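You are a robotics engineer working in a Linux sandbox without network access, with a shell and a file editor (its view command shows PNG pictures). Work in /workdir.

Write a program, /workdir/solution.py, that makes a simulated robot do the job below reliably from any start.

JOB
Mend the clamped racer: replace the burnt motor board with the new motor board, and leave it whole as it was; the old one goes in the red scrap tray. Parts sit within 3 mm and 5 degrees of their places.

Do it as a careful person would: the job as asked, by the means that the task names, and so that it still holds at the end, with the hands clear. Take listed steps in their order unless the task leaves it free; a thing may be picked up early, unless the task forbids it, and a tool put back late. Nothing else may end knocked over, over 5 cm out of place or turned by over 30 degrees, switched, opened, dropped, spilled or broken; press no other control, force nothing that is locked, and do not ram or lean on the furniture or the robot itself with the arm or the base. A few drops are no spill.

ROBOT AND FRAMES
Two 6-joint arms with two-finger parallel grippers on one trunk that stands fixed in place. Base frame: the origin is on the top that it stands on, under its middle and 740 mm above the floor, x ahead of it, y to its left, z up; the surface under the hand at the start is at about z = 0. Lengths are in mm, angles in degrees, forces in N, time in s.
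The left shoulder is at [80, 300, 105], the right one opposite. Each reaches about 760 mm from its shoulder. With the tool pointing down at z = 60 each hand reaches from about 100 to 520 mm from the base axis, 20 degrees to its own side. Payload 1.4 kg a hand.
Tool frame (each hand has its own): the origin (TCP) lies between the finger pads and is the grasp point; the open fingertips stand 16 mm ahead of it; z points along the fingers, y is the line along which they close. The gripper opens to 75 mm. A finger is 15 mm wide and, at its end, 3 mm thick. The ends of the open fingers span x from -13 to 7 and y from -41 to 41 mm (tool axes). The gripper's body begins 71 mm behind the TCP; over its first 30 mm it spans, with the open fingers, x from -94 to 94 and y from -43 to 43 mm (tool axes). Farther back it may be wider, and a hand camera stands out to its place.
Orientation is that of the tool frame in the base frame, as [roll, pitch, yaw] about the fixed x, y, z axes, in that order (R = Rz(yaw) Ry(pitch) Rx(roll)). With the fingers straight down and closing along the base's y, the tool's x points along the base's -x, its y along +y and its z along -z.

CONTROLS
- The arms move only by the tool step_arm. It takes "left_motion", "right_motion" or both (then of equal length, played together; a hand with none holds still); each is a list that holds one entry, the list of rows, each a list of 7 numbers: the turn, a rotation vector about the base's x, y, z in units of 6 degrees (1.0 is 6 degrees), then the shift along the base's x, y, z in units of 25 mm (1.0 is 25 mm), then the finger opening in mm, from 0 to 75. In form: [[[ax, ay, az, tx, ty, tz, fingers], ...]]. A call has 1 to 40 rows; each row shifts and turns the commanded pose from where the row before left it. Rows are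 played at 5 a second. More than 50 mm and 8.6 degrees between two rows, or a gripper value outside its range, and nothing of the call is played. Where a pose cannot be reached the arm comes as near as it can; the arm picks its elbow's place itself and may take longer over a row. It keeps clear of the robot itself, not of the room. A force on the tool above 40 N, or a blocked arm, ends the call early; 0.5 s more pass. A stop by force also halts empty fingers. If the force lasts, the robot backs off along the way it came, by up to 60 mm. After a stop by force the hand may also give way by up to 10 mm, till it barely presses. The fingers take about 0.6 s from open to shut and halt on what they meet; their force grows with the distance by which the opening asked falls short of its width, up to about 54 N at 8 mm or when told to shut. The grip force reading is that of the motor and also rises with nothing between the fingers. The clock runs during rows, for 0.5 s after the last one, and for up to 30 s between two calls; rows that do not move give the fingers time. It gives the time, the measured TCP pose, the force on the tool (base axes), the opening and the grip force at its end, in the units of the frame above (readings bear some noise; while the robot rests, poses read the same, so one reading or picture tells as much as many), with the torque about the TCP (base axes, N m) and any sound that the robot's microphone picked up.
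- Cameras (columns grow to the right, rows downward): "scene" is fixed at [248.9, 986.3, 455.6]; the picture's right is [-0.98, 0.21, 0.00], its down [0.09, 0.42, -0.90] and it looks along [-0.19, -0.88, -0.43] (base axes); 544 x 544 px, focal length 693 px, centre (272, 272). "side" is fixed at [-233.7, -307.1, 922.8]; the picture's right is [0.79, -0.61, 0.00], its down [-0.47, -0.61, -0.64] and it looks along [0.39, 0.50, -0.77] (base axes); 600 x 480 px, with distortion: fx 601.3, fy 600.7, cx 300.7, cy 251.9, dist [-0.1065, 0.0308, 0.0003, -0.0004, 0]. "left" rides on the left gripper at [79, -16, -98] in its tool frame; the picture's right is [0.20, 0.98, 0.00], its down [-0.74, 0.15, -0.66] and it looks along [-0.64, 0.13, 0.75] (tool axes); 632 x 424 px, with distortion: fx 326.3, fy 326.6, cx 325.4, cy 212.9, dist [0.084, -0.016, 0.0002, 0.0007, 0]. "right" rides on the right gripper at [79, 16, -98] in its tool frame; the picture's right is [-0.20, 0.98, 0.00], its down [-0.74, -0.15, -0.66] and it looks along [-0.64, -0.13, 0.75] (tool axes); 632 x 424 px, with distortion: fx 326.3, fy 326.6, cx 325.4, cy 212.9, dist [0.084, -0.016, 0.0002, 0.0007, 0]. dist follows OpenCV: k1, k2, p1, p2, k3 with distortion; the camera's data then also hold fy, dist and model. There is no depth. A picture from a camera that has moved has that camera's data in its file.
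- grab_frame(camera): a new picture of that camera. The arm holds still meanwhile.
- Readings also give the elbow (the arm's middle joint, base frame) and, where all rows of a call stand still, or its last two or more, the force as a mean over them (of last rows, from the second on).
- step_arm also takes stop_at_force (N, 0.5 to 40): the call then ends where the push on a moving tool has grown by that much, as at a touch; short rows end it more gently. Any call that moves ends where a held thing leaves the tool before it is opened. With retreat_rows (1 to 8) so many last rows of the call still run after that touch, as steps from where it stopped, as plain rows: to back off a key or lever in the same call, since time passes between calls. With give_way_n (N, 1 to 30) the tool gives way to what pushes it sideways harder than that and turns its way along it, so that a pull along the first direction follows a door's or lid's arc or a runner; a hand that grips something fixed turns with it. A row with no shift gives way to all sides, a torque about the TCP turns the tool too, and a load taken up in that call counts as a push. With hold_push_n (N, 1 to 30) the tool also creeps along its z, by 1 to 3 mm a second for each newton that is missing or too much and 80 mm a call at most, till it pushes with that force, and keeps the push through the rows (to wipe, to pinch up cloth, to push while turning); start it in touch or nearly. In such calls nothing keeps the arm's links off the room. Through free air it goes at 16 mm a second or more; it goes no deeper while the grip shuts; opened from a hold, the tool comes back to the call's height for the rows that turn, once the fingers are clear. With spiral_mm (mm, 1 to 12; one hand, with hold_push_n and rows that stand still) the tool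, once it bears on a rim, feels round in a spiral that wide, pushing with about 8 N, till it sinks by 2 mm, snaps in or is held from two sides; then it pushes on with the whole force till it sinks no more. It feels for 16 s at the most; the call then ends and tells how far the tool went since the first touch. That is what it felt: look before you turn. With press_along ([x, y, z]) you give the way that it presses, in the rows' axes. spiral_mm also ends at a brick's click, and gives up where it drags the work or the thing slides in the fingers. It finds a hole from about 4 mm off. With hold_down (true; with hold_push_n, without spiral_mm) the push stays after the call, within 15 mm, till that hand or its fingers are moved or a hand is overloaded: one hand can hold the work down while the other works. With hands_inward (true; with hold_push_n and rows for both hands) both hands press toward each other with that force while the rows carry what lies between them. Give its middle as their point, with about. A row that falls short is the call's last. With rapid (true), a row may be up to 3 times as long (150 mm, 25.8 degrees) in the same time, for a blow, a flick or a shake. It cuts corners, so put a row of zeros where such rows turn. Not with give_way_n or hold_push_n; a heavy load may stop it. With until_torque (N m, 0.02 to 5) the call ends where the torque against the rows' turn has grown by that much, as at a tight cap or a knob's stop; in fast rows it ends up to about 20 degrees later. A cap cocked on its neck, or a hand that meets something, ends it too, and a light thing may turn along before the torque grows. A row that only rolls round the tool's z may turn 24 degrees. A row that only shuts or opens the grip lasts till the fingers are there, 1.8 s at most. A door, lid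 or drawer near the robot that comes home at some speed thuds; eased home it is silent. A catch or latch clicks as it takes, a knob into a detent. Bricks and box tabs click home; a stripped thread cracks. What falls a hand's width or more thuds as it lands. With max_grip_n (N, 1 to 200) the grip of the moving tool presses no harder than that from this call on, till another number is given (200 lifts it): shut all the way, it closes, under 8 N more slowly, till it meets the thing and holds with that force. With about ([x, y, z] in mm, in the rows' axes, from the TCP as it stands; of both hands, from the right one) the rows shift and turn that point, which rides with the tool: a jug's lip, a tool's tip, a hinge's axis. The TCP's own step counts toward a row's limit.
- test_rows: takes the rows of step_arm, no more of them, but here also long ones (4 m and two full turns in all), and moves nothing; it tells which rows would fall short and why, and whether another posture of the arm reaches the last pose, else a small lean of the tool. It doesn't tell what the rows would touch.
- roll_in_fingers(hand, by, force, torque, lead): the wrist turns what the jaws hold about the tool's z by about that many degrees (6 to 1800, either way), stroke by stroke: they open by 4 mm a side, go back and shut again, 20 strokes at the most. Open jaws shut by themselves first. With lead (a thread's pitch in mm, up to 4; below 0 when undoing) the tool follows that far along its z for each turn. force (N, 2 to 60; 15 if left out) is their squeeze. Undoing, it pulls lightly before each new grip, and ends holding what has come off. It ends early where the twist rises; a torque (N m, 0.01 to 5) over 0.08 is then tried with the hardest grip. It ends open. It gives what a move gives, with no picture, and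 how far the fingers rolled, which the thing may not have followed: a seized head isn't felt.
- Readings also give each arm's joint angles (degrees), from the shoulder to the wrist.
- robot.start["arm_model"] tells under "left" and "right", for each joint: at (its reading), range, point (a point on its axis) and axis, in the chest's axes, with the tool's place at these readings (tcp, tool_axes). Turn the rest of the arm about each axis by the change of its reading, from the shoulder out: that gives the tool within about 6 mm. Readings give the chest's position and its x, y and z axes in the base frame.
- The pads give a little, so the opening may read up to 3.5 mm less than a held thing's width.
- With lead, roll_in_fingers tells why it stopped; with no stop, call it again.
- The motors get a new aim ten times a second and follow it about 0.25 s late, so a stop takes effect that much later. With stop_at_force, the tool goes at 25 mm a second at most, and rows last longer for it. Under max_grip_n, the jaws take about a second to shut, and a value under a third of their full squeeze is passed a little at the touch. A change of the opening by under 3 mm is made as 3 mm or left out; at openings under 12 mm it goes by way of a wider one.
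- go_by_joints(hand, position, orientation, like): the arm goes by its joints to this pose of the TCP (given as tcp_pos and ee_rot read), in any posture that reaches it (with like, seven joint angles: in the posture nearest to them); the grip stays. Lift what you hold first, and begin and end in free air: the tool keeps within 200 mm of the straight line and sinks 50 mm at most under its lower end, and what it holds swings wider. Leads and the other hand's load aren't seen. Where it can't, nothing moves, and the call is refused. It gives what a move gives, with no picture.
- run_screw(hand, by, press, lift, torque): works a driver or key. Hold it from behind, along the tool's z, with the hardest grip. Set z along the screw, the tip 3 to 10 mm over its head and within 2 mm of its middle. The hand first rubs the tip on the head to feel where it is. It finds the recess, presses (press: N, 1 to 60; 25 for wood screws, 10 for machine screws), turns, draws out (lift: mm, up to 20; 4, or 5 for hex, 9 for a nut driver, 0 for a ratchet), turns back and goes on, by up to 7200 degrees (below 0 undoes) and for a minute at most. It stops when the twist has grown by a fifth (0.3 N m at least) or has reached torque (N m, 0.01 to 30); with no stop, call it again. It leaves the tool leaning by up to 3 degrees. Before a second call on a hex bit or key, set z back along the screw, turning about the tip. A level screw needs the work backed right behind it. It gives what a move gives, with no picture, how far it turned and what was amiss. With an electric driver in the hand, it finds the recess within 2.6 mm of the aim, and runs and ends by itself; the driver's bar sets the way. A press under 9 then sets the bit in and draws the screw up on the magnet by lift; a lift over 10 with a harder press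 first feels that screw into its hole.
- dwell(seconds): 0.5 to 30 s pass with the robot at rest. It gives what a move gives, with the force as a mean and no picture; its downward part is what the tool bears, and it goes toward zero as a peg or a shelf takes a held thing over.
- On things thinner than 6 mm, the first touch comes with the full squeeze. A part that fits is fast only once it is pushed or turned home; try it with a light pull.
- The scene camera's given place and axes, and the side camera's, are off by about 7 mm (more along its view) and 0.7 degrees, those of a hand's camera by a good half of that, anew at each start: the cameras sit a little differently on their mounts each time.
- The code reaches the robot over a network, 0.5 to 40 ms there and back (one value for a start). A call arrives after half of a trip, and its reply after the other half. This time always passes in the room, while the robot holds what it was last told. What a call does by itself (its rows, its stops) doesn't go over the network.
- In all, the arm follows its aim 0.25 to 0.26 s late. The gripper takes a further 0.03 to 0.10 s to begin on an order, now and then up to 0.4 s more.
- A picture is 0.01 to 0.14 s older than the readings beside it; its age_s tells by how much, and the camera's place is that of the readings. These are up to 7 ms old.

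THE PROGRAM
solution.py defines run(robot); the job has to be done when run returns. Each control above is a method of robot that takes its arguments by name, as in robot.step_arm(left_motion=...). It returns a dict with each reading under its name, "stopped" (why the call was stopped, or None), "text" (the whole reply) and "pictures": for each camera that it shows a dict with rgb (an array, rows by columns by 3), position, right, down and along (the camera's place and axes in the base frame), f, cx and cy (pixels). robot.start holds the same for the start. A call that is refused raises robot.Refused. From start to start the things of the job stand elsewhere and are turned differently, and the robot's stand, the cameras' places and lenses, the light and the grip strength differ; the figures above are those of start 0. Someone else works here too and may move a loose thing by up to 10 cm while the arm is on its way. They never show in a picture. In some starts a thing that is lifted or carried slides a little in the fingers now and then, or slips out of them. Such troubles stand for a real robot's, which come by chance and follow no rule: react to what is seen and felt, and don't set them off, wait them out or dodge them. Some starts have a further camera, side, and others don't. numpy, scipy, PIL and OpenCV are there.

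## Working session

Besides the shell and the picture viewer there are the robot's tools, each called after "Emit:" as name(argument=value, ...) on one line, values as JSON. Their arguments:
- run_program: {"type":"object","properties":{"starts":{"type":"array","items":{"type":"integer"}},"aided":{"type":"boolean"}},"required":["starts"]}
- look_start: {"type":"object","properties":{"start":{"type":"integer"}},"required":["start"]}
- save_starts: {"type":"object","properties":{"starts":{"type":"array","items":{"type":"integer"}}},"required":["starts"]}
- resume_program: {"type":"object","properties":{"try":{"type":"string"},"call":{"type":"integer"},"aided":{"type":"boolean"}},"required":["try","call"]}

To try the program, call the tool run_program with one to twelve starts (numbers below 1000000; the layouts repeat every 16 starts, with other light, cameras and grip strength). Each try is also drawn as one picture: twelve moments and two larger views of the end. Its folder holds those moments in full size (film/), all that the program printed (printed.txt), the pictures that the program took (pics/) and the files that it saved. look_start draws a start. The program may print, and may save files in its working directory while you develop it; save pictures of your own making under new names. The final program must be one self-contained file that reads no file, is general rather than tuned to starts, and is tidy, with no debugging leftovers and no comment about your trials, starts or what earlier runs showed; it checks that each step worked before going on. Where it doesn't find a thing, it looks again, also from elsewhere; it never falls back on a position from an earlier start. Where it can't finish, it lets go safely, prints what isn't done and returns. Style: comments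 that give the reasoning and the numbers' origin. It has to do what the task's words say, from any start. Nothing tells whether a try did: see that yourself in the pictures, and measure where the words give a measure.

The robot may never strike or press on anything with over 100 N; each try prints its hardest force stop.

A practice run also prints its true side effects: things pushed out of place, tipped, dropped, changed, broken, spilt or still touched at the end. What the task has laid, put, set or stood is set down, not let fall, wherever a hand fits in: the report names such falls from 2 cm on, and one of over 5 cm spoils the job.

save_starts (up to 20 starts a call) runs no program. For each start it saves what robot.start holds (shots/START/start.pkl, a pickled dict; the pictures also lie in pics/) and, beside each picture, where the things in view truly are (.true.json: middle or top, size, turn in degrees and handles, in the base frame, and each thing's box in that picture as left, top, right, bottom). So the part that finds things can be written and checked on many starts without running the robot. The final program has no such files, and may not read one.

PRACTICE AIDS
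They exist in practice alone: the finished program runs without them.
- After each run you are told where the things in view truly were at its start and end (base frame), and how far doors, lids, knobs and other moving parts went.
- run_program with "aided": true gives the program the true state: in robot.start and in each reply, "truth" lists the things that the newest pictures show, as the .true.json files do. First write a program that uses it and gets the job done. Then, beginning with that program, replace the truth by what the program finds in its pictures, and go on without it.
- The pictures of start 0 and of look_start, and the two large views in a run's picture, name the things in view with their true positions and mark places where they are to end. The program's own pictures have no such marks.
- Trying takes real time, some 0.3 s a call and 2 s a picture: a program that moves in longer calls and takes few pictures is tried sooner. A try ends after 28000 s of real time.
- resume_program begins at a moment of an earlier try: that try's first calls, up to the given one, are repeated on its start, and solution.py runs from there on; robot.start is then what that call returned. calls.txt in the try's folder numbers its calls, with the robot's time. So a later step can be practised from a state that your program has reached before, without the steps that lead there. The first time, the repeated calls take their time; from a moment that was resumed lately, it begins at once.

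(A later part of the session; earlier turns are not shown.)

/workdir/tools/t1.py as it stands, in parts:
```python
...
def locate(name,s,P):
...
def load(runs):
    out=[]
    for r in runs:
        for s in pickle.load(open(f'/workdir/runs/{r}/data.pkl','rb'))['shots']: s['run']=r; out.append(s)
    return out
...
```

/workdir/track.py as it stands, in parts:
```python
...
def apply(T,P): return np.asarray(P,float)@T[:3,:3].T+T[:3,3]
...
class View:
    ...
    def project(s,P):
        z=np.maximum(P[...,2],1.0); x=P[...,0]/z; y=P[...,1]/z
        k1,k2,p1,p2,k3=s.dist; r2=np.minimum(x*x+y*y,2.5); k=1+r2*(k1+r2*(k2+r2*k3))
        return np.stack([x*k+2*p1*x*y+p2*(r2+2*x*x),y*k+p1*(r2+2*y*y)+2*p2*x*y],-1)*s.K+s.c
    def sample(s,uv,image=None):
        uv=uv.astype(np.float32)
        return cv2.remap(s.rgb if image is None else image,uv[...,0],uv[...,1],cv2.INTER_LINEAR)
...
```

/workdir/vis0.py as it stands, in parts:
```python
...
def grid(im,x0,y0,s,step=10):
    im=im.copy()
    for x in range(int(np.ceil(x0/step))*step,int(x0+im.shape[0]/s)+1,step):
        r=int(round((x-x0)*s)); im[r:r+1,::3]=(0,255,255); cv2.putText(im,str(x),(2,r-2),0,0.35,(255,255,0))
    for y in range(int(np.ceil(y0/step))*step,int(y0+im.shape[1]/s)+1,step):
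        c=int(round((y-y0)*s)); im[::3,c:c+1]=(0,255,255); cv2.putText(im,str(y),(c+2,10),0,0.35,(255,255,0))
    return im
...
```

```bash
cd /workdir; cat models.py; cat tools/t1.py; cat solution.py; python -c "
import pickle;print(pickle.load(open('P.pkl','rb')))"
```

```text
from track import *
def arrow(tip,head,wing,shaft,tail,z):
    return [(tip,0,z),(head,wing,z),(head,shaft,z),(tail,shaft,z),(tail,-shaft,z),(head,-shaft,z),(head,-wing,z)]
def disc(x,y,r,z,n=12):
    a=np.arange(n)*2*np.pi/n; return np.stack([x+r*np.cos(a),y+r*np.sin(a),np.full(n,z)],1)
def rect(x0,x1,y0,y1,z): return np.array([(x0,y0,z),(x1,y0,z),(x1,y1,z),(x0,y1,z)],float)
def square(h,r,z,n=3):
    out=[]
    for q in range(4):
        a=np.radians(90*q+np.linspace(0,90,n)); m=np.radians(90*q+45)
        out+=list(np.stack([(h-r)*np.sign(np.cos(m))+r*np.cos(a),(h-r)*np.sign(np.sin(m))+r*np.sin(a),np.full(n,z)],1))
    return np.array(out)
CORN=[(1,1),(1,-1),(-1,1),(-1,-1)]
P0=dict(
 fc=dict(h=20,r=3,p=15.25,hr=1.9,tip=-12,head=1,wing=9,shaft=3.2,tail=12.5,z0=0.5,z1=9.5),
 new=dict(h=21,r=3,p=15.25,hr=1.7,x0=8,x1=17.5,dy=3.8,rw=0.5,z0=7,z1=9.5),
 canopy=dict(h=27,r=3,h1=27,z1=32,h2=24,r2=3,tip=-11,head=1,wing=8.5,shaft=3,tail=11,bx=-35,by=10,bz0=12,bz1=30),
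 frame=dict(tip=-61,head=-52,wing=6.5,shaft=2.3,tail=-44,w=31,xr=55,xf=-63,ox=-5,ang=50,aw=6.5,az0=32,az1=37,rb=3,mx=74,my=85,mz=57,m0=7.5,m1=12,mw=2.2,mr=14,cx=-5),
 finger=dict(xn=7,t0=2.5,zk=-11,tk=7.3,tb=19,xf=-5.5,zf=16,xb=-35,xn2=7),
)
def fc(p):
    S=[Shape(np.vstack([square(p['h'],p['r'],p['z0']),square(p['h'],p['r'],p['z1'])]),'purple','solid',inner='purple'),
       Shape(arrow(p['tip'],p['head'],p['wing'],p['shaft'],p['tail'],10),'onpurple',outer='purple')]
    return S+[Shape(disc(a*p['p'],b*p['p'],p['hr'],10),'hole',outer='purple',reach=4) for a,b in CORN]
def new(p):
    S=[Shape(np.vstack([square(p['h'],p['r'],p['z0']),square(p['h'],p['r'],p['z1'])]),'blue','solid',inner='blue')]
    S+=[Shape(disc(a*p['p'],b*p['p'],p['hr'],10),'hole',outer='blue',reach=4) for a,b in CORN]
    S+=[Shape(rect(a*p['x0'],a*p['x1'],k*p['dy']-p['rw'],k*p['dy']+p['rw'],10),'hole',sides=[0,2],group='rib',reach=3) for a in(1,-1) for k in range(-2,3)]
    return S
def canopy(p):
    body=np.vstack([square(p['h'],p['r'],0),square(p['h1'],p['r'],p['z1']),square(p['h2'],p['r2'],36)])
    return [Shape(body,'green','solid',inner='green'),Shape(arrow(p['tip'],p['head'],p['wing'],p['shaft'],p['tail'],36),'ongreen',outer='green')]
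def frame(p):
    S=[Shape(arrow(p['tip'],p['head'],p['wing'],p['shaft'],p['tail'],40),'white')]
    for a,b in CORN:
        m=np.array([p['cx']+a*p['mx'],b*p['my'],0]); o=np.array([p['cx']+a*(p['ox']-p['cx']),0,0]) ; d=m-o; L=np.linalg.norm(d)
        A=pose(o,yaw=np.degrees(np.arctan2(d[1],d[0])))
        if a<0:
            S.append(Shape(apply(A,np.vstack([rect(30,L,-p['aw'],p['aw'],z) for z in (p['az0'],p['az1'])])),'red','solid',inner='red',group='arm'))
            S.append(Shape(apply(A,rect(50,L-20,-p['rb'],p['rb'],p['az1']+0.5)),'unred',sides=[0,2],outer='red',group='rib'))
        for k in range(6):
            S.append(Shape(apply(pose(m,yaw=90+60*k),rect(p['m0'],p['m1'],-p['mw'],p['mw'],p['mz'])),'orange',inner='orange',reach=5))
    return S
MIX['unred']=(-1,1.15,0)
def frame_solids(p):
    out=[np.vstack([rect(p['xf'],p['xr'],-p['w'],p['w'],z) for z in (37,40)])]
    for a,b in CORN:
        x,y=p['cx']+a*p['mx'],b*p['my']
        out.append(np.vstack([disc(x,y,p['mr']+1,z) for z in (p['az0'],p['mz'])]))
    return out
def shafts(p):
    return [np.vstack([disc(p['cx']+a*p['mx'],b*p['my'],2.2,z) for z in (p['mz'],p['mz']+14)]) for a,b in CORN]
def finger_solids(gap):
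    out=[]
    for s in (1,-1):
        def lay(z,x0,t): return rect(x0,7,s*gap/2,s*(gap/2+t),z)
        out+=[np.vstack([lay(16,-6,2.5),lay(-11,-30,7.3)]),np.vstack([lay(-11,-30,7.3),lay(-70,-90,32)])]
    out.append(np.vstack([rect(-60,25,-70,70,z) for z in (-62,-100)]))
    return out
def finger(p,gap=75):
    S=[]
    for s in (1,-1):
        m=lambda pts:[(x,s*(gap/2+d),z) for x,d,z in pts]
        S.append(Shape(m([(7,0,16),(7,p['t0'],16),(7,p['tk'],p['zk']),(7,p['tb'],-36),(7,0,-36)]),'dark',sides=[0,1,2]))
        if gap>50: S.append(Shape(m([(7,0,16),(p['xf'],0,p['zf']),(p['xb'],0,-15),(7,0,-15)]),'dark',sides=[0,1]))
    return S
import sys; sys.path.insert(0,'/workdir')
from models import *
import pickle
np.set_printoptions(precision=2,suppress=True,linewidth=200)
def tool(s,h): return pose(s[h+'_tcp_pos'],Rotation.from_euler('xyz',s[h+'_ee_rot'],degrees=True).as_matrix())
def tr(s,n):
    t=s['truth']; t=t['things'] if isinstance(t,dict) else t
    t=[x for x in t if x['name']==n]
    if not t: return None
    t=t[0]; T=pose(t['centre'],yaw=t['yaw']+90); T[2,3]-=t['size'][2]/2
    return T@pose([8,0,0]) if 'canopy' in n else T
def patches(name,p):
    if name=='frame':
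        S=frame(p); out=[]
        for a,b in CORN[2:]:
            o=np.array([p['cx'],0,0]); d=np.array([a*p['mx'],b*p['my'],0]); A=pose(o,yaw=np.degrees(np.arctan2(d[1],d[0])))
            out+=[(apply(A,rect(34,100,-17,17,0)),-0.6),(apply(A,rect(43,97,-8,8,0)),1),(apply(A,rect(46,97,-2.5,2.5,0)),0)]
        return 'red',out,37,110
    h=dict(fc=20,new=21,canopy=24)[name]
    out=[(square(h+6,3,0),-0.4),(square(h,3,0),0.5)]
    if name=='new': out+=[(rect(-2.5,2.5,-13.5,13.5,0),-1)]+[(disc(a*15.25,b*15.25,2,0),-2) for a,b in CORN]
    else: out+=[(square(15,3,0),1),(arrow(p['tip'],p['head'],p['wing'],p['shaft'],p['tail'],0),-5)]
    return dict(fc='purple',new='blue',canopy='green')[name],out,dict(fc=10,new=10,canopy=36)[name],45
NAME=dict(fc='flight controller',new='new motor board',canopy='drone canopy')
def hid(name,v,s,T,P):
    h=s['cam']; C=inv(v.place)@tool(s,h)
    fs=v.cover([apply(C,f) for f in finger_solids(s[h+'_finger_gap'])],14)
    if name=='frame':
        extra=[apply(T,f) for f in shafts(P['frame'])]
        if not s['tag'].startswith('bare'): extra+=[apply(T,np.vstack([square(28 if 'canopy' in s['tag'] else 22,1,z) for z in (40,76 if 'canopy' in s['tag'] else 66)]))]
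        if 'canopy' in s['tag']: extra+=[apply(T,np.vstack([rect(-44,-27,-11,11,z) for z in (50,72)]))]
        m1=fs|v.cover(extra,2); m2=m1|v.cover([apply(T,f) for f in frame_solids(P['frame'])],2)
        return lambda sh: m2 if sh.group in('arm',) else m1
    if name=='canopy': return fs|v.cover([apply(T,np.vstack([rect(-44,-27,-11,11,z) for z in (10,32)]))],2)
    return fs
def locate(name,s,P):
    v=View(s['pic'])
    W=pose([205,60,0]) if name=='frame' else tr(s,NAME[name])
    if W is None: return None
    T0=inv(v.place)@W
    col,pat,z,size=patches(name,P[name])
    b=search(v,T0,col,pat,z,30,np.arange(-9,10,3),size=size)
    T=b[0][1]; S=globals()[name](P[name])
    F=fit(v,S,T,hid(name,v,s,T,P),reaches=(10,8,6,5))
    if F is None: return None
    F=fit(v,S,T,hid(name,v,s,F['T'],P),reaches=(5,4,3,2,2),start=F['T'])
    if F is not None: F.update(v=v,s=s,W=W,score=b[0][0],T0=T0)
    return F
TAGS=dict(frame=('bare','fc0','burnt0','canopy0'),fc=('fc','fc0'),new=('new',),canopy=('canopy','canopy0'))
def load(runs):
    out=[]
    for r in runs:
        for s in pickle.load(open(f'/workdir/runs/{r}/data.pkl','rb'))['shots']: s['run']=r; out.append(s)
    return out
if __name__=='__main__':
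    import os
    P=pickle.load(open('P.pkl','rb')) if os.path.exists('P.pkl') else P0
    name=sys.argv[1]; ims=[]
    for s in load(['010_start3','010_start1']):
        if s['tag'] not in TAGS[name]: continue
        F=locate(name,s,P)
        if F is None: print('none'); continue
        E=F['v'].place@F['T']@inv(F['W'])
        print(len(ims),s['tag'],round(F['score'],2),round(F['frac'],2),int(F['n']),round(F['rms'],2),(F['v'].place@F['T'])[:3,3]-F['W'][:3,3],turn_of(E[:3,:3]),F['sd']) if len(sys.argv)<3 else 0
        ims.append(draw(F['v'],F))
    if len(sys.argv)>2:
        I=[ims[int(k)] for k in sys.argv[2:]]
        if name!='frame': I=[i[0:640,300:1000] for i in I]
        cv2.imwrite('/tmp/m.png',np.hstack(I)[...,::-1])
import sys; sys.path.insert(0,'/workdir')
from dev import *
def run(robot):
    d=Dev(robot); h='left'; d.say=lambda *a:None
    def views(tag,c,z,yaws,h='left'):
        for y in yaws:
            d.move(h,[c[0],c[1],z],down(y)); d.shot(h,tag)
    def put(x,y,z):
        d.move(h,[x,y,120],down()); d.move(h,[x,y,z+25],down())
        d.rel(h,[0,0,-40],step=4,stop_at_force=6)
        d.grip(h,75); d.rel(h,[0,0,40]); d.move(h,[x,y,120],down())
    d.move(h,[280,296,140],down())
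    views('canopy0',(160,60),130,[0]); views('canopy0',(205,60),120,[0,-50,-100,-150,-70,40,0]); views('canopy0',(205,60),100,[0])
    d.move(h,[205,60,68],down(0)); d.shot(h,'canopy0'); d.grip(h,0); d.rel(h,[0,0,55],step=8); d.shot(h,'canopyheld')
    put(310,240,30)
    views('canopy',(305,237),80,[0,50,100,40,-20,-60,-110,-50,0]); views('canopy',(280,237),70,[0]); d.move(h,[280,237,130],down())
    views('fc0',(205,60),125,[0]);views('fc0',(205,60),105,[-45,-90,-40,35,0]);  d.move(h,[205,60,77],down());d.move(h,[205,60,75],down()); d.shot(h,'fc0')
    d.grip(h,0); d.rel(h,[0,0,50],step=8); d.shot(h,'fcheld')
    put(230,215,15)
    views('fc',(230,215),100,[0]);views('fc',(230,215),45,[0,40,-30,0]); d.move(h,[230,215,130],down())
    views('burnt0',(205,60),125,[0]);views('burnt0',(205,60),95,[-45,-90,-40,35,0]);  d.move(h,[205,60,67],down());d.move(h,[205,60,65],down()); d.shot(h,'burnt0')
    d.grip(h,0); d.rel(h,[0,0,60],step=8); d.shot(h,'burntheld')
    put(200,350,20)
    views('burnt',(200,350),60,[0]); d.move(h,[200,350,130],down())
    views('bare',(160,60),130,[0]); views('bare',(205,60),120,[0,-50,-100,-150,-70,40,0]); views('bare',(205,60),90,[0,-60,-120,-60,0]); views('bare',(175,60),90,[0])
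    d.move(h,[200,300,140],down())
    c=d.truth('new motor board')['centre']; h='right'
    d.move(h,[260,-300,130],down()); d.move(h,[c[0],c[1],130],down(30))
    views('new',c,100,[30],h); views('new',c,60,[30,80,130,60,0,-50],h); views('new',c,40,[0,45],h)
    d.tell(); d.save()
{'fc': {'h': 20, 'r': 3, 'p': 15.25, 'hr': 1.9523778245312424, 'tip': -12.752762499877706, 'head': 0.12020179391879501, 'wing': 9.326352447604544, 'shaft': 3.191738774062106, 'tail': 11.285876255678495, 'z0': 0, 'z1': 10}, 'new': {'h': 21, 'r': 3, 'p': 15.25, 'hr': 1.751326975535704, 'x0': 8.009067723349846, 'x1': 17.506579370884115, 'dy': 4, 'rw': 0.7, 'z0': 7.5, 'z1': 10}, 'canopy': {'h': 27, 'r': 3.55468990489906, 'h1': 26.879229467775918, 'z1': 30.649384779501496, 'h2': 23.242771064269867, 'r2': 2.2499059287073817, 'tip': -11.95343067876683, 'head': 0.13343700365489575, 'wing': 8.746528506443623, 'shaft': 2.9925932326848486, 'tail': 10.554714631269523, 'bx': -35, 'by': 10, 'bz0': 12, 'bz1': 30}, 'frame': {'tip': -55.131548740445, 'head': -45.76690924405889, 'wing': 6.775156394533319, 'shaft': 2.349118408352412, 'tail': -37.775274638769176, 'w': 31, 'xr': 58, 'xf': -58, 'ox': 0.37043197967865893, 'ang': 50, 'aw': 6.613007354300616, 'az0': 35.14167468456769, 'az1': 39.88167126674271, 'rb': 3.0402966318549143, 'mx': 71.95363186472323, 'my': 85.96598634025868, 'mz': 56.44743104788871, 'm0': 6.728855837817792, 'm1': 11.830154272386316, 'mw': 2.376988600654702, 'mr': 14, 'cx': 0.01632812917105}, 'finger': {'xn': 7, 't0': np.float64(2.7559585464585803), 'zk': np.float64(-11.010382932522289), 'tk': np.float64(7.5393033059297245), 'tb': np.float64(17.96689110942858), 'xf': np.float64(-4.853911430990156), 'zf': np.float64(16.000333048359668), 'xb': np.float64(-29.009502556356594), 'xn2': 7}}
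```

```bash
cd /workdir; cat tools/mont.py; cat vis0.py; ls shots/0 shots/0/pics; cat shots/0/pics/*scene.true.json | head -c 3000; python - <<'E'
import pickle
s=pickle.load(open('shots/0/start.pkl','rb'))
print(s.keys()); print(s['text']); print(s['arm_model']['left'])
for k,v in s['pictures'].items(): print(k,{a:b for a,b in v.items() if a!='rgb'})
E
```

```text
import sys, numpy as np
from PIL import Image, ImageDraw
def mont(files, out, cols=2, scale=1.0, crop=None):
    ims=[]
    for f in files:
        im=Image.open(f).convert('RGB')
        if crop: im=im.crop(crop)
        if scale!=1: im=im.resize((int(im.width*scale),int(im.height*scale)),Image.LANCZOS)
        ImageDraw.Draw(im).text((3,3),'/'.join(f.split('/')[-3:]).replace('pics/',''),fill=(255,0,255))
        ims.append(im)
    w=max(i.width for i in ims);h=max(i.height for i in ims)
    rows=(len(ims)+cols-1)//cols
    M=Image.new('RGB',(w*cols,h*rows))
    for i,im in enumerate(ims): M.paste(im,(i%cols*w,i//cols*h))
    M.save(out)
if __name__=='__main__':
    import argparse
    a=argparse.ArgumentParser(); a.add_argument('files',nargs='+'); a.add_argument('-o',default='/tmp/m.png'); a.add_argument('-c',type=int,default=2); a.add_argument('-s',type=float,default=1); a.add_argument('-r',type=int,nargs=4)
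    a=a.parse_args(); mont(a.files,a.o,a.c,a.s,a.r)
import numpy as np, cv2, pickle
from kin import *
def camRt(pic):
    R=Rot.from_matrix(np.array([pic['right'],pic['down'],pic['along']],float).T).as_matrix()
    return R,np.array(pic['position'],float)
def proj(pic,Pc):
    x=Pc[...,0]/Pc[...,2]; y=Pc[...,1]/Pc[...,2]
    k1,k2,p1,p2,k3=pic.get('dist',[0]*5); r2=x*x+y*y; k=1+r2*(k1+r2*(k2+r2*k3))
    xd=x*k+2*p1*x*y+p2*(r2+2*x*x); yd=y*k+p1*(r2+2*y*y)+2*p2*x*y
    return np.stack([pic['f']*xd+pic['cx'],pic.get('fy',pic['f'])*yd+pic['cy']],-1)
def rectify(pic,R,t,z,x0,x1,y0,y1,s=6):
    """picture rows run along +x (top = x0), columns along +y"""
    X,Y=np.meshgrid(np.arange(x0,x1,1/s),np.arange(y0,y1,1/s),indexing='ij')
    P=np.stack([X,Y,np.full_like(X,z)],-1); uv=proj(pic,(P-t)@R).astype(np.float32)
    return cv2.remap(pic['rgb'],uv[...,0],uv[...,1],cv2.INTER_CUBIC)
def grid(im,x0,y0,s,step=10):
    im=im.copy()
    for x in range(int(np.ceil(x0/step))*step,int(x0+im.shape[0]/s)+1,step):
        r=int(round((x-x0)*s)); im[r:r+1,::3]=(0,255,255); cv2.putText(im,str(x),(2,r-2),0,0.35,(255,255,0))
    for y in range(int(np.ceil(y0/step))*step,int(y0+im.shape[1]/s)+1,step):
        c=int(round((y-y0)*s)); im[::3,c:c+1]=(0,255,255); cv2.putText(im,str(y),(c+2,10),0,0.35,(255,255,0))
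    return im
def save(im,f='/tmp/m.png'): cv2.imwrite(f,im[...,::-1])
shots/0:
pics
start.pkl

shots/0/pics:
000_left.json
000_left.png
000_left.true.json
000_right.json
000_right.png
000_right.true.json
000_scene.json
000_scene.png
000_scene.true.json
000_side.json
000_side.png
000_side.true.json
{"time_s": 0.0, "things": [{"name": "new motor board", "centre": [151.0, 14.0, 5.0], "size": [42.0, 42.0, 10.0], "yaw": -95.0, "tilt": 0, "foot_top_z": [0.0, 10.0], "box": [184, 253, 212, 270]}, {"name": "drone canopy", "centre": [197.0, 160.0, 58.0], "size": [54.0, 70.0, 36.0], "yaw": -90.0, "tilt": 0, "foot_top_z": [40.0, 76.0], "box": [146, 255, 201, 299]}, {"name": "red scrap tray", "top": [200.0, 450.0, 4.0], "size": [124.0, 94.0], "yaw": -90.0}, {"name": "leaflet", "centre": [404.0, 237.0, 133.0], "size": [420.0, 193.0, 265.0], "yaw": -92.0, "tilt": 0, "foot_top_z": [0.0, 265.0], "box": [0, 228, 99, 485]}, {"name": "glue gun", "centre": [565.0, -360.0, 18.0], "size": [185.0, 143.0, 35.0], "yaw": -86.0, "tilt": 0, "foot_top_z": [0.0, 35.0], "handles": [[542.0, -327.0, 16.0]]}, {"name": "scrap tray", "centre": [200.0, 450.0, 13.0], "size": [140.0, 110.0, 25.0], "yaw": -90.0, "tilt": 0, "foot_top_z": [0.0, 25.0], "box": [142, 388, 272, 512]}]}dict_keys(['stopped', 'text', 'time_s', 'left_tcp_pos', 'left_ee_rot', 'left_wrist_force', 'left_moment', 'left_finger_gap', 'left_gripper_force', 'left_joint angles', 'left_elbow', 'right_tcp_pos', 'right_ee_rot', 'right_wrist_force', 'right_moment', 'right_finger_gap', 'right_gripper_force', 'right_joint angles', 'right_elbow', 'chest position', 'chest axes', 'pictures', 'arm_model'])
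time_s: 0.0
left_tcp_pos: [304.7, 296.6, 132.3]
left_ee_rot: [-179.7, -0.9, -179.9]
left_wrist_force: [-0.4, 0.5, -0.2]
left_moment: [0.0, 0.0, -0.04]
left_finger_gap: 74.9
left_gripper_force: 0.0
left_joint angles: [0.5, 4.3, 0.0, 98.6, 77.9, 89.7, 0.6]
left_elbow: [100.0, 300.0, 368.1]
right_tcp_pos: [397.2, -295.6, 120.7]
right_ee_rot: [179.7, -1.7, 179.8]
right_wrist_force: [-0.4, -0.3, -0.5]
right_moment: [-0.02, -0.01, -0.04]
right_finger_gap: 74.9
right_gripper_force: 0.1
right_joint angles: [0.5, 26.2, 0.0, 73.5, 81.9, 89.6, 0.7]
right_elbow: [196.9, -298.9, 341.9]
chest position: [0.0, -0.0, 105.1]
chest axes: [[1.0, 0.0, 0.0], [0.0, 1.0, 0.0], [0.0, 0.0, 1.0]]
{'at': [0.51, 4.33, 0.0, 98.64, 77.89, 89.72, 0.6], 'range': [[-148.0, 173.0], [-88.0, 118.0], [0.0, 0.0], [2.0, 175.0], [-88.0, 88.0], [2.0, 178.0], [-118.0, 118.0]], 'point': [[60.0, 300.0, -40.9], [80.0, 299.8, 0.0], [80.0, 299.8, 0.0], [99.9, 299.6, 263.3], [352.2, 297.4, 266.8], [390.5, 297.1, 192.2], [350.5, 297.2, 157.5]], 'axis': [[0.0, 0.0, -1.0], [0.0089, 1.0, 0.0], [0.0, 0.0, 0.0], [0.0089, 1.0, 0.0], [0.0089, 1.0, 0.0], [0.9999, -0.0089, -0.015], [0.015, 0.0048, 0.9999]], 'slides': [False, False, False, False, False, False, False], 'tcp': [304.6, 296.5, 27.1], 'tool_axes': [[-0.9999, -0.0016, 0.015], [-0.0016, 1.0, -0.0048], [-0.015, -0.0048, -0.9999]]}
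scene {'position': array([248.9, 986.3, 455.6]), 'right': array([-0.9776,  0.2106,  0.    ]), 'down': array([ 0.0903,  0.419 , -0.9035]), 'along': array([-0.1903, -0.8832, -0.4286]), 'f': 692.6, 'cx': 272.0, 'cy': 272.0, 'age_s': 0.082}
right {'position': array([ 321.2, -279.8,  220.7]), 'right': array([0.2083, 0.9781, 0.0019]), 'down': array([ 0.7569, -0.1624,  0.6331]), 'along': array([ 0.6195, -0.1305, -0.7741]), 'f': 326.3, 'cx': 325.4, 'cy': 212.9, 'fy': 326.6, 'dist': array([ 0.084 , -0.016 ,  0.0002,  0.0007,  0.    ]), 'model': 'radial', 'age_s': 0.026}
left {'position': array([228.3, 280.1, 231.8]), 'right': array([-2.024e-01,  9.793e-01,  3.000e-04]), 'down': array([0.7489, 0.1545, 0.6443]), 'along': array([ 0.631 ,  0.1306, -0.7648]), 'f': 326.3, 'cx': 325.4, 'cy': 212.9, 'fy': 326.6, 'dist': array([ 0.084 , -0.016 ,  0.0002,  0.0007,  0.    ]), 'model': 'radial', 'age_s': 0.044}
side {'position': array([-233.7, -307.1,  922.8]), 'right': array([ 0.7913, -0.6114,  0.    ]), 'down': array([-0.4721, -0.6109, -0.6355]), 'along': array([ 0.3886,  0.5029, -0.7721]), 'f': 601.3, 'cx': 300.7, 'cy': 251.9, 'fy': 600.7, 'dist': array([-0.1065,  0.0308,  0.0003, -0.0004,  0.    ]), 'model': 'radial', 'age_s': 0.11}
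```

View /workdir/start0/pics/000_scene.png

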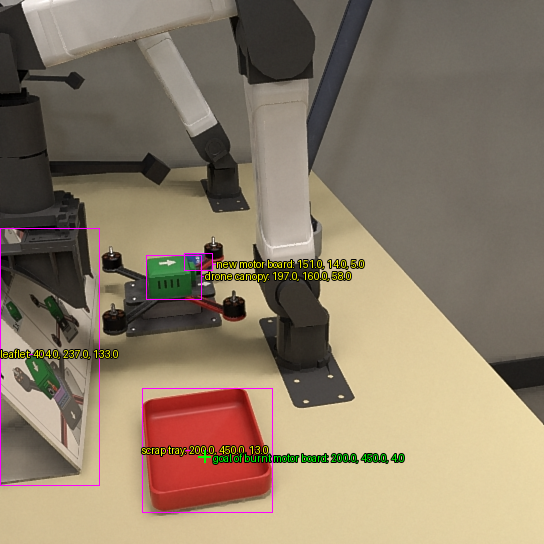

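View /workdir/start0/pics/000_side.png

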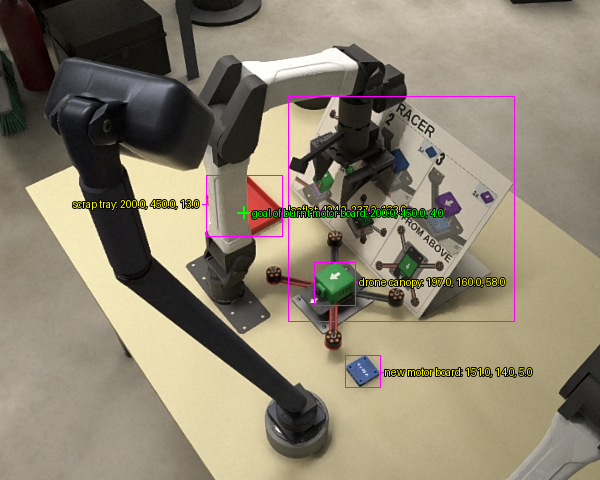

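```bash
cd /workdir; ls runs; ls runs/010_start3/pics | head -80 | tr '\n' ' '; python tools/mont.py shots/5/pics/000_left.png shots/6/pics/000_side.png shots/15/pics/000_right.png shots/12/pics/000_side.png -c 2 -s 0.9 2>&1 | tail -1; for i in $(seq 0 15); do echo -n "$i:"; ls shots/$i/pics | grep -c side.png; done | tr '\n' ' '
```

```text
002_start9
003_start9
004_start9
005_start9
006_start4
006_start9
007_start4
008_start4
009_start13
009_start3
009_start5
009_start8
010_start1
010_start3
000_left.json 000_left.png 000_right.json 000_right.png 000_scene.json 000_scene.png 000_side.json 000_side.png 003_left.json 003_left.png 005_left.json 005_left.png 008_left.json 008_left.png 010_left.json 010_left.png 012_left.json 012_left.png 015_left.json 015_left.png 017_left.json 017_left.png 020_left.json 020_left.png 022_left.json 022_left.png 024_left.json 024_left.png 027_left.json 027_left.png 037_left.json 037_left.png 039_left.json 039_left.png 042_left.json 042_left.png 044_left.json 044_left.png 046_left.json 046_left.png 049_left.json 049_left.png 051_left.json 051_left.png 053_left.json 053_left.png 056_left.json 056_left.png 058_left.json 058_left.png 061_left.json 061_left.png 064_left.json 064_left.png 066_left.json 066_left.png 068_left.json 068_left.png 071_left.json 071_left.png 073_left.json 073_left.png 076_left.json 076_left.png 080_left.json 080_left.png 089_left.json 089_left.png 091_left.json 091_left.png 094_left.json 094_left.png 096_left.json 096_left.png 098_left.json 098_left.png 102_left.json 102_left.png 104_left.json 104_left.png 0:1 1:1 2:1 3:1 4:1 5:1 6:1 7:1 8:1 9:1 10:1 11:1 12:1 13:1 14:1 15:1 
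```

View /tmp/m.png

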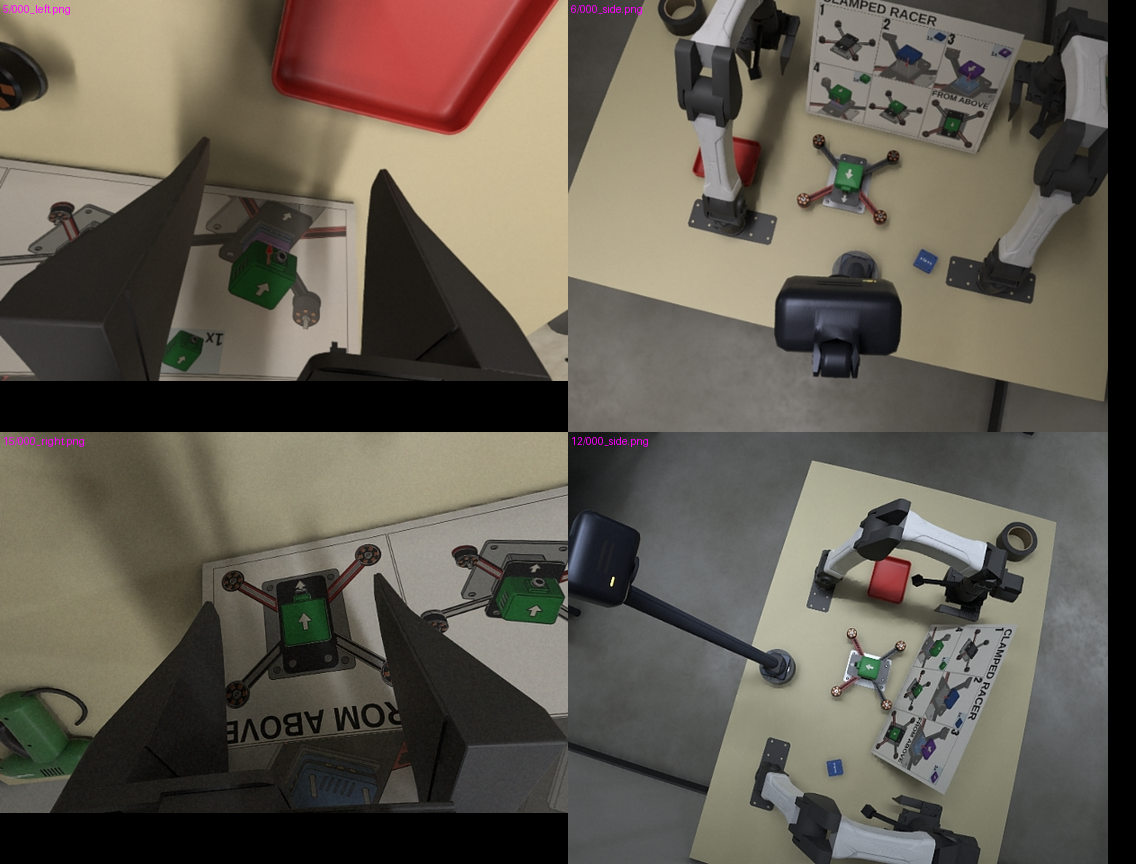

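```bash
cd /workdir; cat > tools/t2.py <<'E'
import sys; sys.path.insert(0,'/workdir'); sys.path.insert(0,'/workdir/tools')
from t1 import *
P=pickle.load(open('P.pkl','rb'))
S=load(['010_start3','010_start1'])
ims=[]
for tag in ('burnt0','burntheld','burnt'):
    for run in ('010_start3','010_start1'):
        s=[s for s in S if s['tag']==tag and s['run']==run][-1]
        ims.append(s['pic']['rgb'][0:300,130:500])
M=np.vstack([np.hstack(ims[0::2]),np.hstack(ims[1::2])])
cv2.imwrite('/tmp/m.png',M[...,::-1])
acc=[]
for s in S:
    if s['tag']!='new': continue
    F=locate('new',s,P)
    g=np.arange(-24,24,0.125); X,Y=np.meshgrid(-g,-g,indexing='ij')
    acc.append(F['v'].sample(F['v'].project(apply(F['T'],np.stack([X,Y,X*0+10],-1)))))
cv2.imwrite('/tmp/n.png',np.hstack([np.median(acc,0),acc[0]])[...,::-1].astype(np.uint8))
m=np.median(acc,0)[...,0]
prof=m[(g>-3)&(g<3)].mean(0)
print(np.c_[-g,prof][::4][(np.abs(g[::4])<17)].T.round(1))
E
python tools/t2.py; cat runs/006_start9/printed.txt | tail -30 | cut -c1-220
```

```text
[[ 16.5  16.   15.5  15.   14.5  14.   13.5  13.   12.5  12.   11.5  11.   10.5  10.    9.5   9.    8.5   8.    7.5   7.    6.5   6.    5.5   5.    4.5   4.    3.5   3.    2.5   2.    1.5   1.
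    0.5  -0.   -0.5  -1.   -1.5  -2.   -2.5  -3.   -3.5  -4.   -4.5  -5.   -5.5  -6.   -6.5  -7.   -7.5  -8.   -8.5  -9.   -9.5 -10.  -10.5 -11.  -11.5 -12.  -12.5 -13.  -13.5 -14.  -14.5 -15.
  -15.5 -16.  -16.5]
 [ 34.4  34.6  35.2  36.   39.3  53.6  72.1  85.7  93.9 104.9 129.7 134.4  99.3  62.   44.5  38.9  39.7  45.5  64.1  87.5 101.5  92.9  95.2 101.4  90.3  67.2  49.5  42.3  41.3  44.9  58.1  74.5
   88.1  94.6 107.2 129.7 132.8 107.1  81.1  96.4 115.1 117.9 109.7 110.5 116.6 110.1  85.2  57.   47.9  47.4  51.   65.5  86.8 103.8 112.1 109.5 107.6 111.3 109.8  94.3  72.3  53.2  44.2  42.6
   42.5  42.6  42.3]]
0 0.15 [-0.31 -0.12  0.07  0.41  0.41  0.47  0.77  0.89  0.88  0.75  0.7   0.54  0.52  0.5   0.4   0.36  0.05 -0.02 -0.17 -0.3  -0.39 -0.49 -0.86 -0.94 -0.9  -0.9  -0.77 -0.7  -0.6  -0.45 -0.37 -0.28]
1 0.15 [-0.24 -0.13 -0.13 -0.16 -0.11  0.49  0.52  0.72  0.8   0.75  0.68  0.7   0.7   0.68  0.67  0.59  0.42  0.44  0.01  0.07 -0.12 -0.15 -0.36 -0.36 -0.36 -0.33 -0.32 -0.29 -0.33 -0.24 -0.24 -0.33]
2 0.15 [ 0.18  0.21  0.22  0.38  0.47  0.72  0.76  0.95  0.98  0.97  0.95  0.81  0.84  0.71  0.51 -0.08 -0.07 -0.12 -0.16 -0.21 -0.24 -0.6  -0.58 -0.67 -0.69 -0.61 -0.64 -0.64 -0.59 -0.55 -0.3  -0.27]
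3 0.3 [ 0.21  0.3   1.07  1.03  1.38  1.74  2.06  2.05  2.03  1.99  2.    1.58  1.43  1.02  0.64  0.12  0.1  -0.24 -0.54 -0.73 -0.9  -1.36 -1.5  -2.47 -2.03 -2.15 -1.5  -1.11 -1.09 -0.77 -0.67 -0.43]
4 0.3 [ 0.11  0.36  0.57  0.79  1.36  1.36  1.72  2.    2.    2.    1.72  1.56  1.34  1.    0.7   0.56 -0.08 -0.08 -0.36 -1.   -1.   -1.36 -1.44 -2.   -2.   -2.   -1.72 -1.44 -1.22 -1.   -0.78 -0.42]
5 0.3 [ 0.13  0.13  0.66  0.77  0.98  1.14  1.35  1.93  1.99  1.54  1.53  1.3   1.13  0.73  0.53  0.16 -0.05 -0.24 -0.72 -1.02 -1.22 -1.43 -1.96 -2.09 -2.09 -2.07 -1.81 -1.82 -1.37 -1.13 -0.95 -0.53]
[-0.05  0.   -0.04  0.08 -0.22 -0.55]
[-0.05  0.   -0.04  0.08 -0.22 -0.55]
[-0.04  0.02 -0.06  0.08 -0.22 -0.54]
```

View /tmp/m.png

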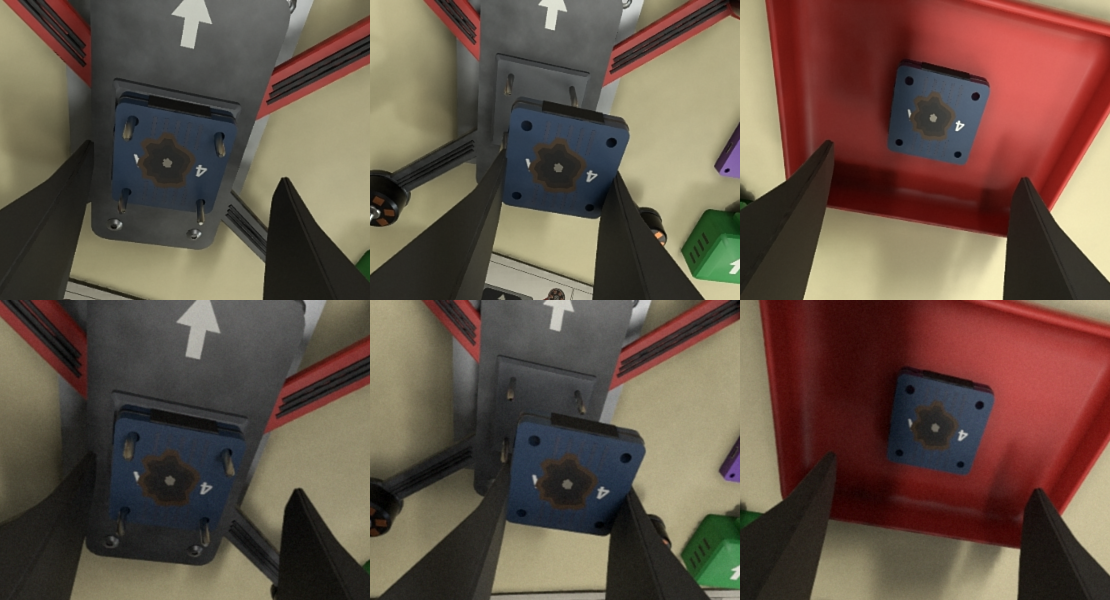

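View /tmp/n.png

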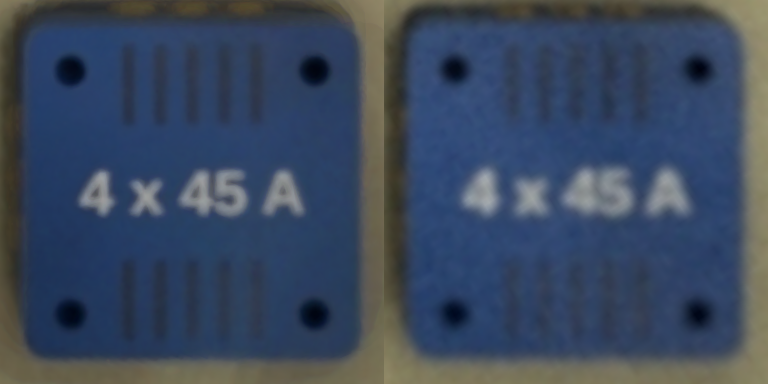

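```bash
cd /workdir; grep -l "left the tool" runs/*/printed.txt; grep -B6 -A3 "left the tool" runs/*/printed.txt | cut -c1-260 | head -30; python - <<'E'
import pickle,numpy as np,cv2
ims=[]
for i in range(16):
    s=pickle.load(open(f'shots/{i}/start.pkl','rb'))
    ims.append(cv2.resize(s['pictures']['scene']['rgb'],(240,240),interpolation=cv2.INTER_AREA))
cv2.imwrite('/tmp/m.png',np.vstack([np.hstack(ims[k:k+4]) for k in range(0,16,4)])[...,::-1])
E
```

```text
runs/005_start9/printed.txt
runs/005_start9/printed.txt-    {'name': 'new motor board', 'centre': [174.0, -63.0, 5.0], 'size': [42.0, 42.0, 10.0], 'yaw': 50.0, 'tilt': 0, 'foot_top_z': [0.0, 10.0]}
runs/005_start9/printed.txt-    {'name': 'flight controller', 'centre': [205.0, 60.0, 59.0], 'size': [40.0, 40.0, 10.0], 'yaw': -90.0, 'tilt': 0, 'foot_top_z': [54.0, 64.0]}
runs/005_start9/printed.txt-    {'name': 'drone canopy', 'centre': [195.0, 62.0, 114.0], 'size': [54.0, 70.0, 36.0], 'yaw': -90.0, 'tilt': 1, 'foot_top_z': [95.0, 133.0]}
runs/005_start9/printed.txt-    {'name': 'burnt motor board', 'centre': [205.0, 60.0, 49.0], 'size': [42.0, 42.0, 10.0], 'yaw': -90.0, 'tilt': 0, 'foot_top_z': [44.0, 54.0]}
runs/005_start9/printed.txt-move [310. 240. 120.] t 19.4 [308.4 241.5 124.4] [ 0.1 -0.5 -0.1] F [-0.5, -0.1, -2.1] M [0.01, 0.02, 0.01] gap 53.4 54.6  
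runs/005_start9/printed.txt-move [310. 240.  55.] t 20.5 [314.6 238.8  59.6] [-0.1 -1.1 -0.3] F [-0.2, 0.6, 0.2] M [0.03, -0.03, -0.01] gap 53.9 0.1  
runs/005_start9/printed.txt:down t 21.0 [314.4 237.7  57.6] [-0.4 -1.  -0.3] F [2.0, -0.1, 0.8] M [0.0, 0.01, -0.01] gap 0.0 42.7 stopped in row 1 (left hand): the held thing left the tool; the commanded pose is now the measured one ['stopped in row 1 (left ha
runs/005_start9/printed.txt-    {'name': 'new motor board', 'centre': [174.0, -63.0, 5.0], 'size': [42.0, 42.0, 10.0], 'yaw': 50.0, 'tilt': 0, 'foot_top_z': [0.0, 10.0]}
runs/005_start9/printed.txt-    {'name': 'flight controller', 'centre': [205.0, 60.0, 59.0], 'size': [40.0, 40.0, 10.0], 'yaw': -90.0, 'tilt': 0, 'foot_top_z': [54.0, 64.0]}
runs/005_start9/printed.txt-    {'name': 'drone canopy', 'centre': [313.0, 246.0, 18.0], 'size': [54.0, 70.0, 36.0], 'yaw': -77.0, 'tilt': 0, 'foot_top_z': [0.0, 36.0]}
--
runs/005_start9/printed.txt-up t 83.5 [205.3  59.1  62.5] [-0.1 -0.4  0.6] F [-1.7, -1.9, -4.4] M [0.44, -0.03, 0.04] gap 46.4 54.3  
runs/005_start9/printed.txt-up t 84.7 [205.3  59.5  62.5] [-0.1 -0.4  0.6] F [-1.7, -1.0, -8.2] M [0.45, -0.06, 0.04] gap 46.4 53.4  
runs/005_start9/printed.txt-up t 85.8 [205.2  59.4  62.8] [ 0.1 -0.6  0.7] F [-0.7, -1.5, -9.5] M [0.48, -0.04, 0.06] gap 46.1 53.3  
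runs/005_start9/printed.txt-up t 86.9 [205.2  59.4  62.9] [ 0.1 -0.6  0.7] F [-2.6, -0.5, -11.2] M [0.51, -0.05, 0.08] gap 46.1 53.4  
runs/005_start9/printed.txt-up t 88.0 [205.5  59.2  63.1] [ 0.3 -0.7  0.8] F [-2.7, -2.4, -13.8] M [0.51, -0.06, 0.05] gap 45.8 51.7  
runs/005_start9/printed.txt-up t 89.1 [205.6  59.1  63.3] [ 0.5 -0.8  0.8] F [-3.2, -1.0, -15.3] M [0.52, -0.07, 0.08] gap 45.8 51.3  
runs/005_start9/printed.txt:up t 90.2 [203.6  62.1 108.2] [ 0.2 -1.   0.1] F [-0.9, 1.2, -1.1] M [0.01, -0.05, 0.01] gap 0.0 42.3 stopped in row 3 (left hand): the held thing left the tool; the commanded pose is now the measured one ['stopped in row 3 (left ha
runs/005_start9/printed.txt-    {'name': 'new motor board', 'centre': [174.0, -63.0, 5.0], 'size': [42.0, 42.0, 10.0], 'yaw': 50.0, 'tilt': 0, 'foot_top_z': [0.0, 10.0]}
runs/005_start9/printed.txt-    {'name': 'flight controller', 'centre': [229.0, 216.0, 15.0], 'size': [40.0, 40.0, 10.0], 'yaw': -91.0, 'tilt': 0, 'foot_top_z': [10.0, 20.0]}
runs/005_start9/printed.txt-    {'name': 'drone canopy', 'centre': [313.0, 246.0, 18.0], 'size': [54.0, 70.0, 36.0], 'yaw': -77.0, 'tilt': 0, 'foot_top_z': [0.0, 36.0]}
```

View /tmp/m.png

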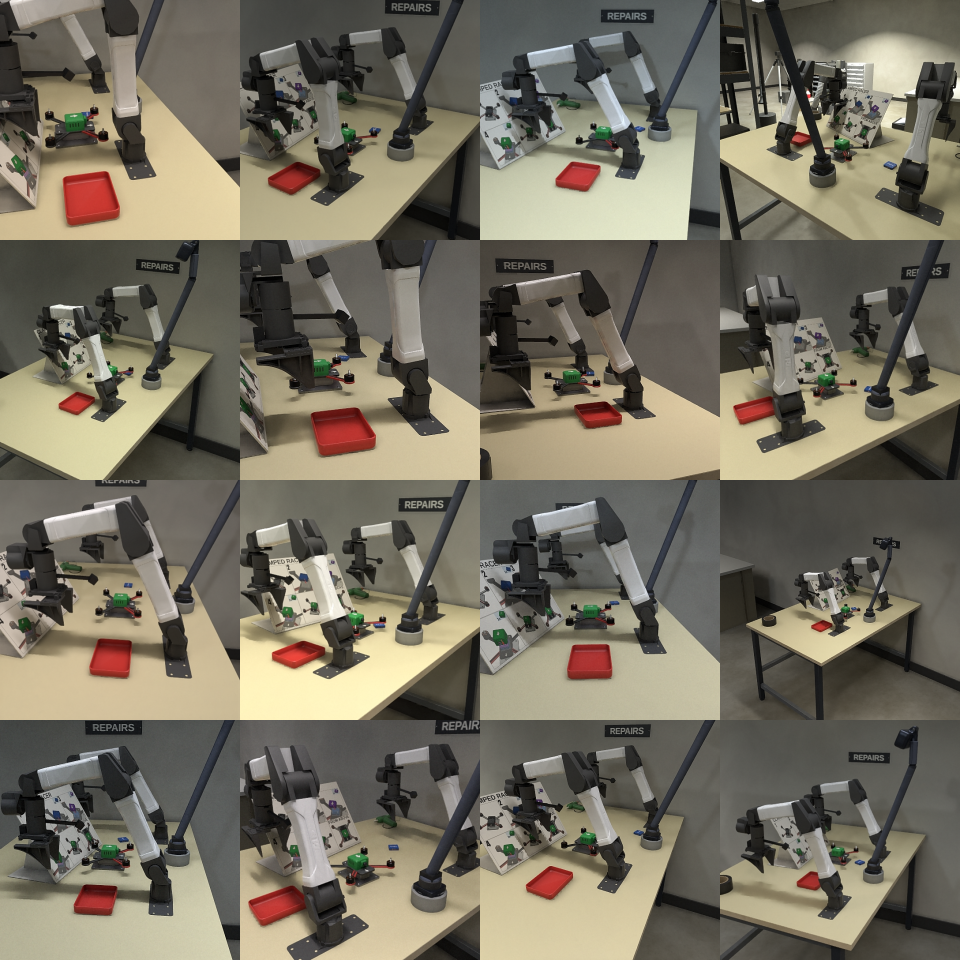

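```bash
cd /workdir; df -h . | tail -1; cat > tools/t3.py <<'E'
import sys; sys.path.insert(0,'/workdir'); sys.path.insert(0,'/workdir/tools')
from t1 import *
import vis0
P=pickle.load(open('P.pkl','rb'))
S=load(['010_start3'])
ims=[]
for k,z in ((0,6),(3,6)):
    s=[s for s in S if s['tag']=='bare'][k]
    F=locate('frame',s,P); print(F['frac'])
    T=F['T']; v=F['v']
    gx=np.arange(-120,120,0.5); X,Y=np.meshgrid(gx,gx,indexing='ij')
    im=v.sample(v.project(apply(T,np.stack([X,Y,X*0+z],-1)))).astype(np.uint8)
    ims.append(vis0.grid(im,-120,-120,2,20))
cv2.imwrite('/tmp/m.png',np.hstack(ims)[...,::-1])
E
python tools/t3.py
```

```text
/dev/vda        252G  1.9G   80G   3% /
1.0
1.0
```

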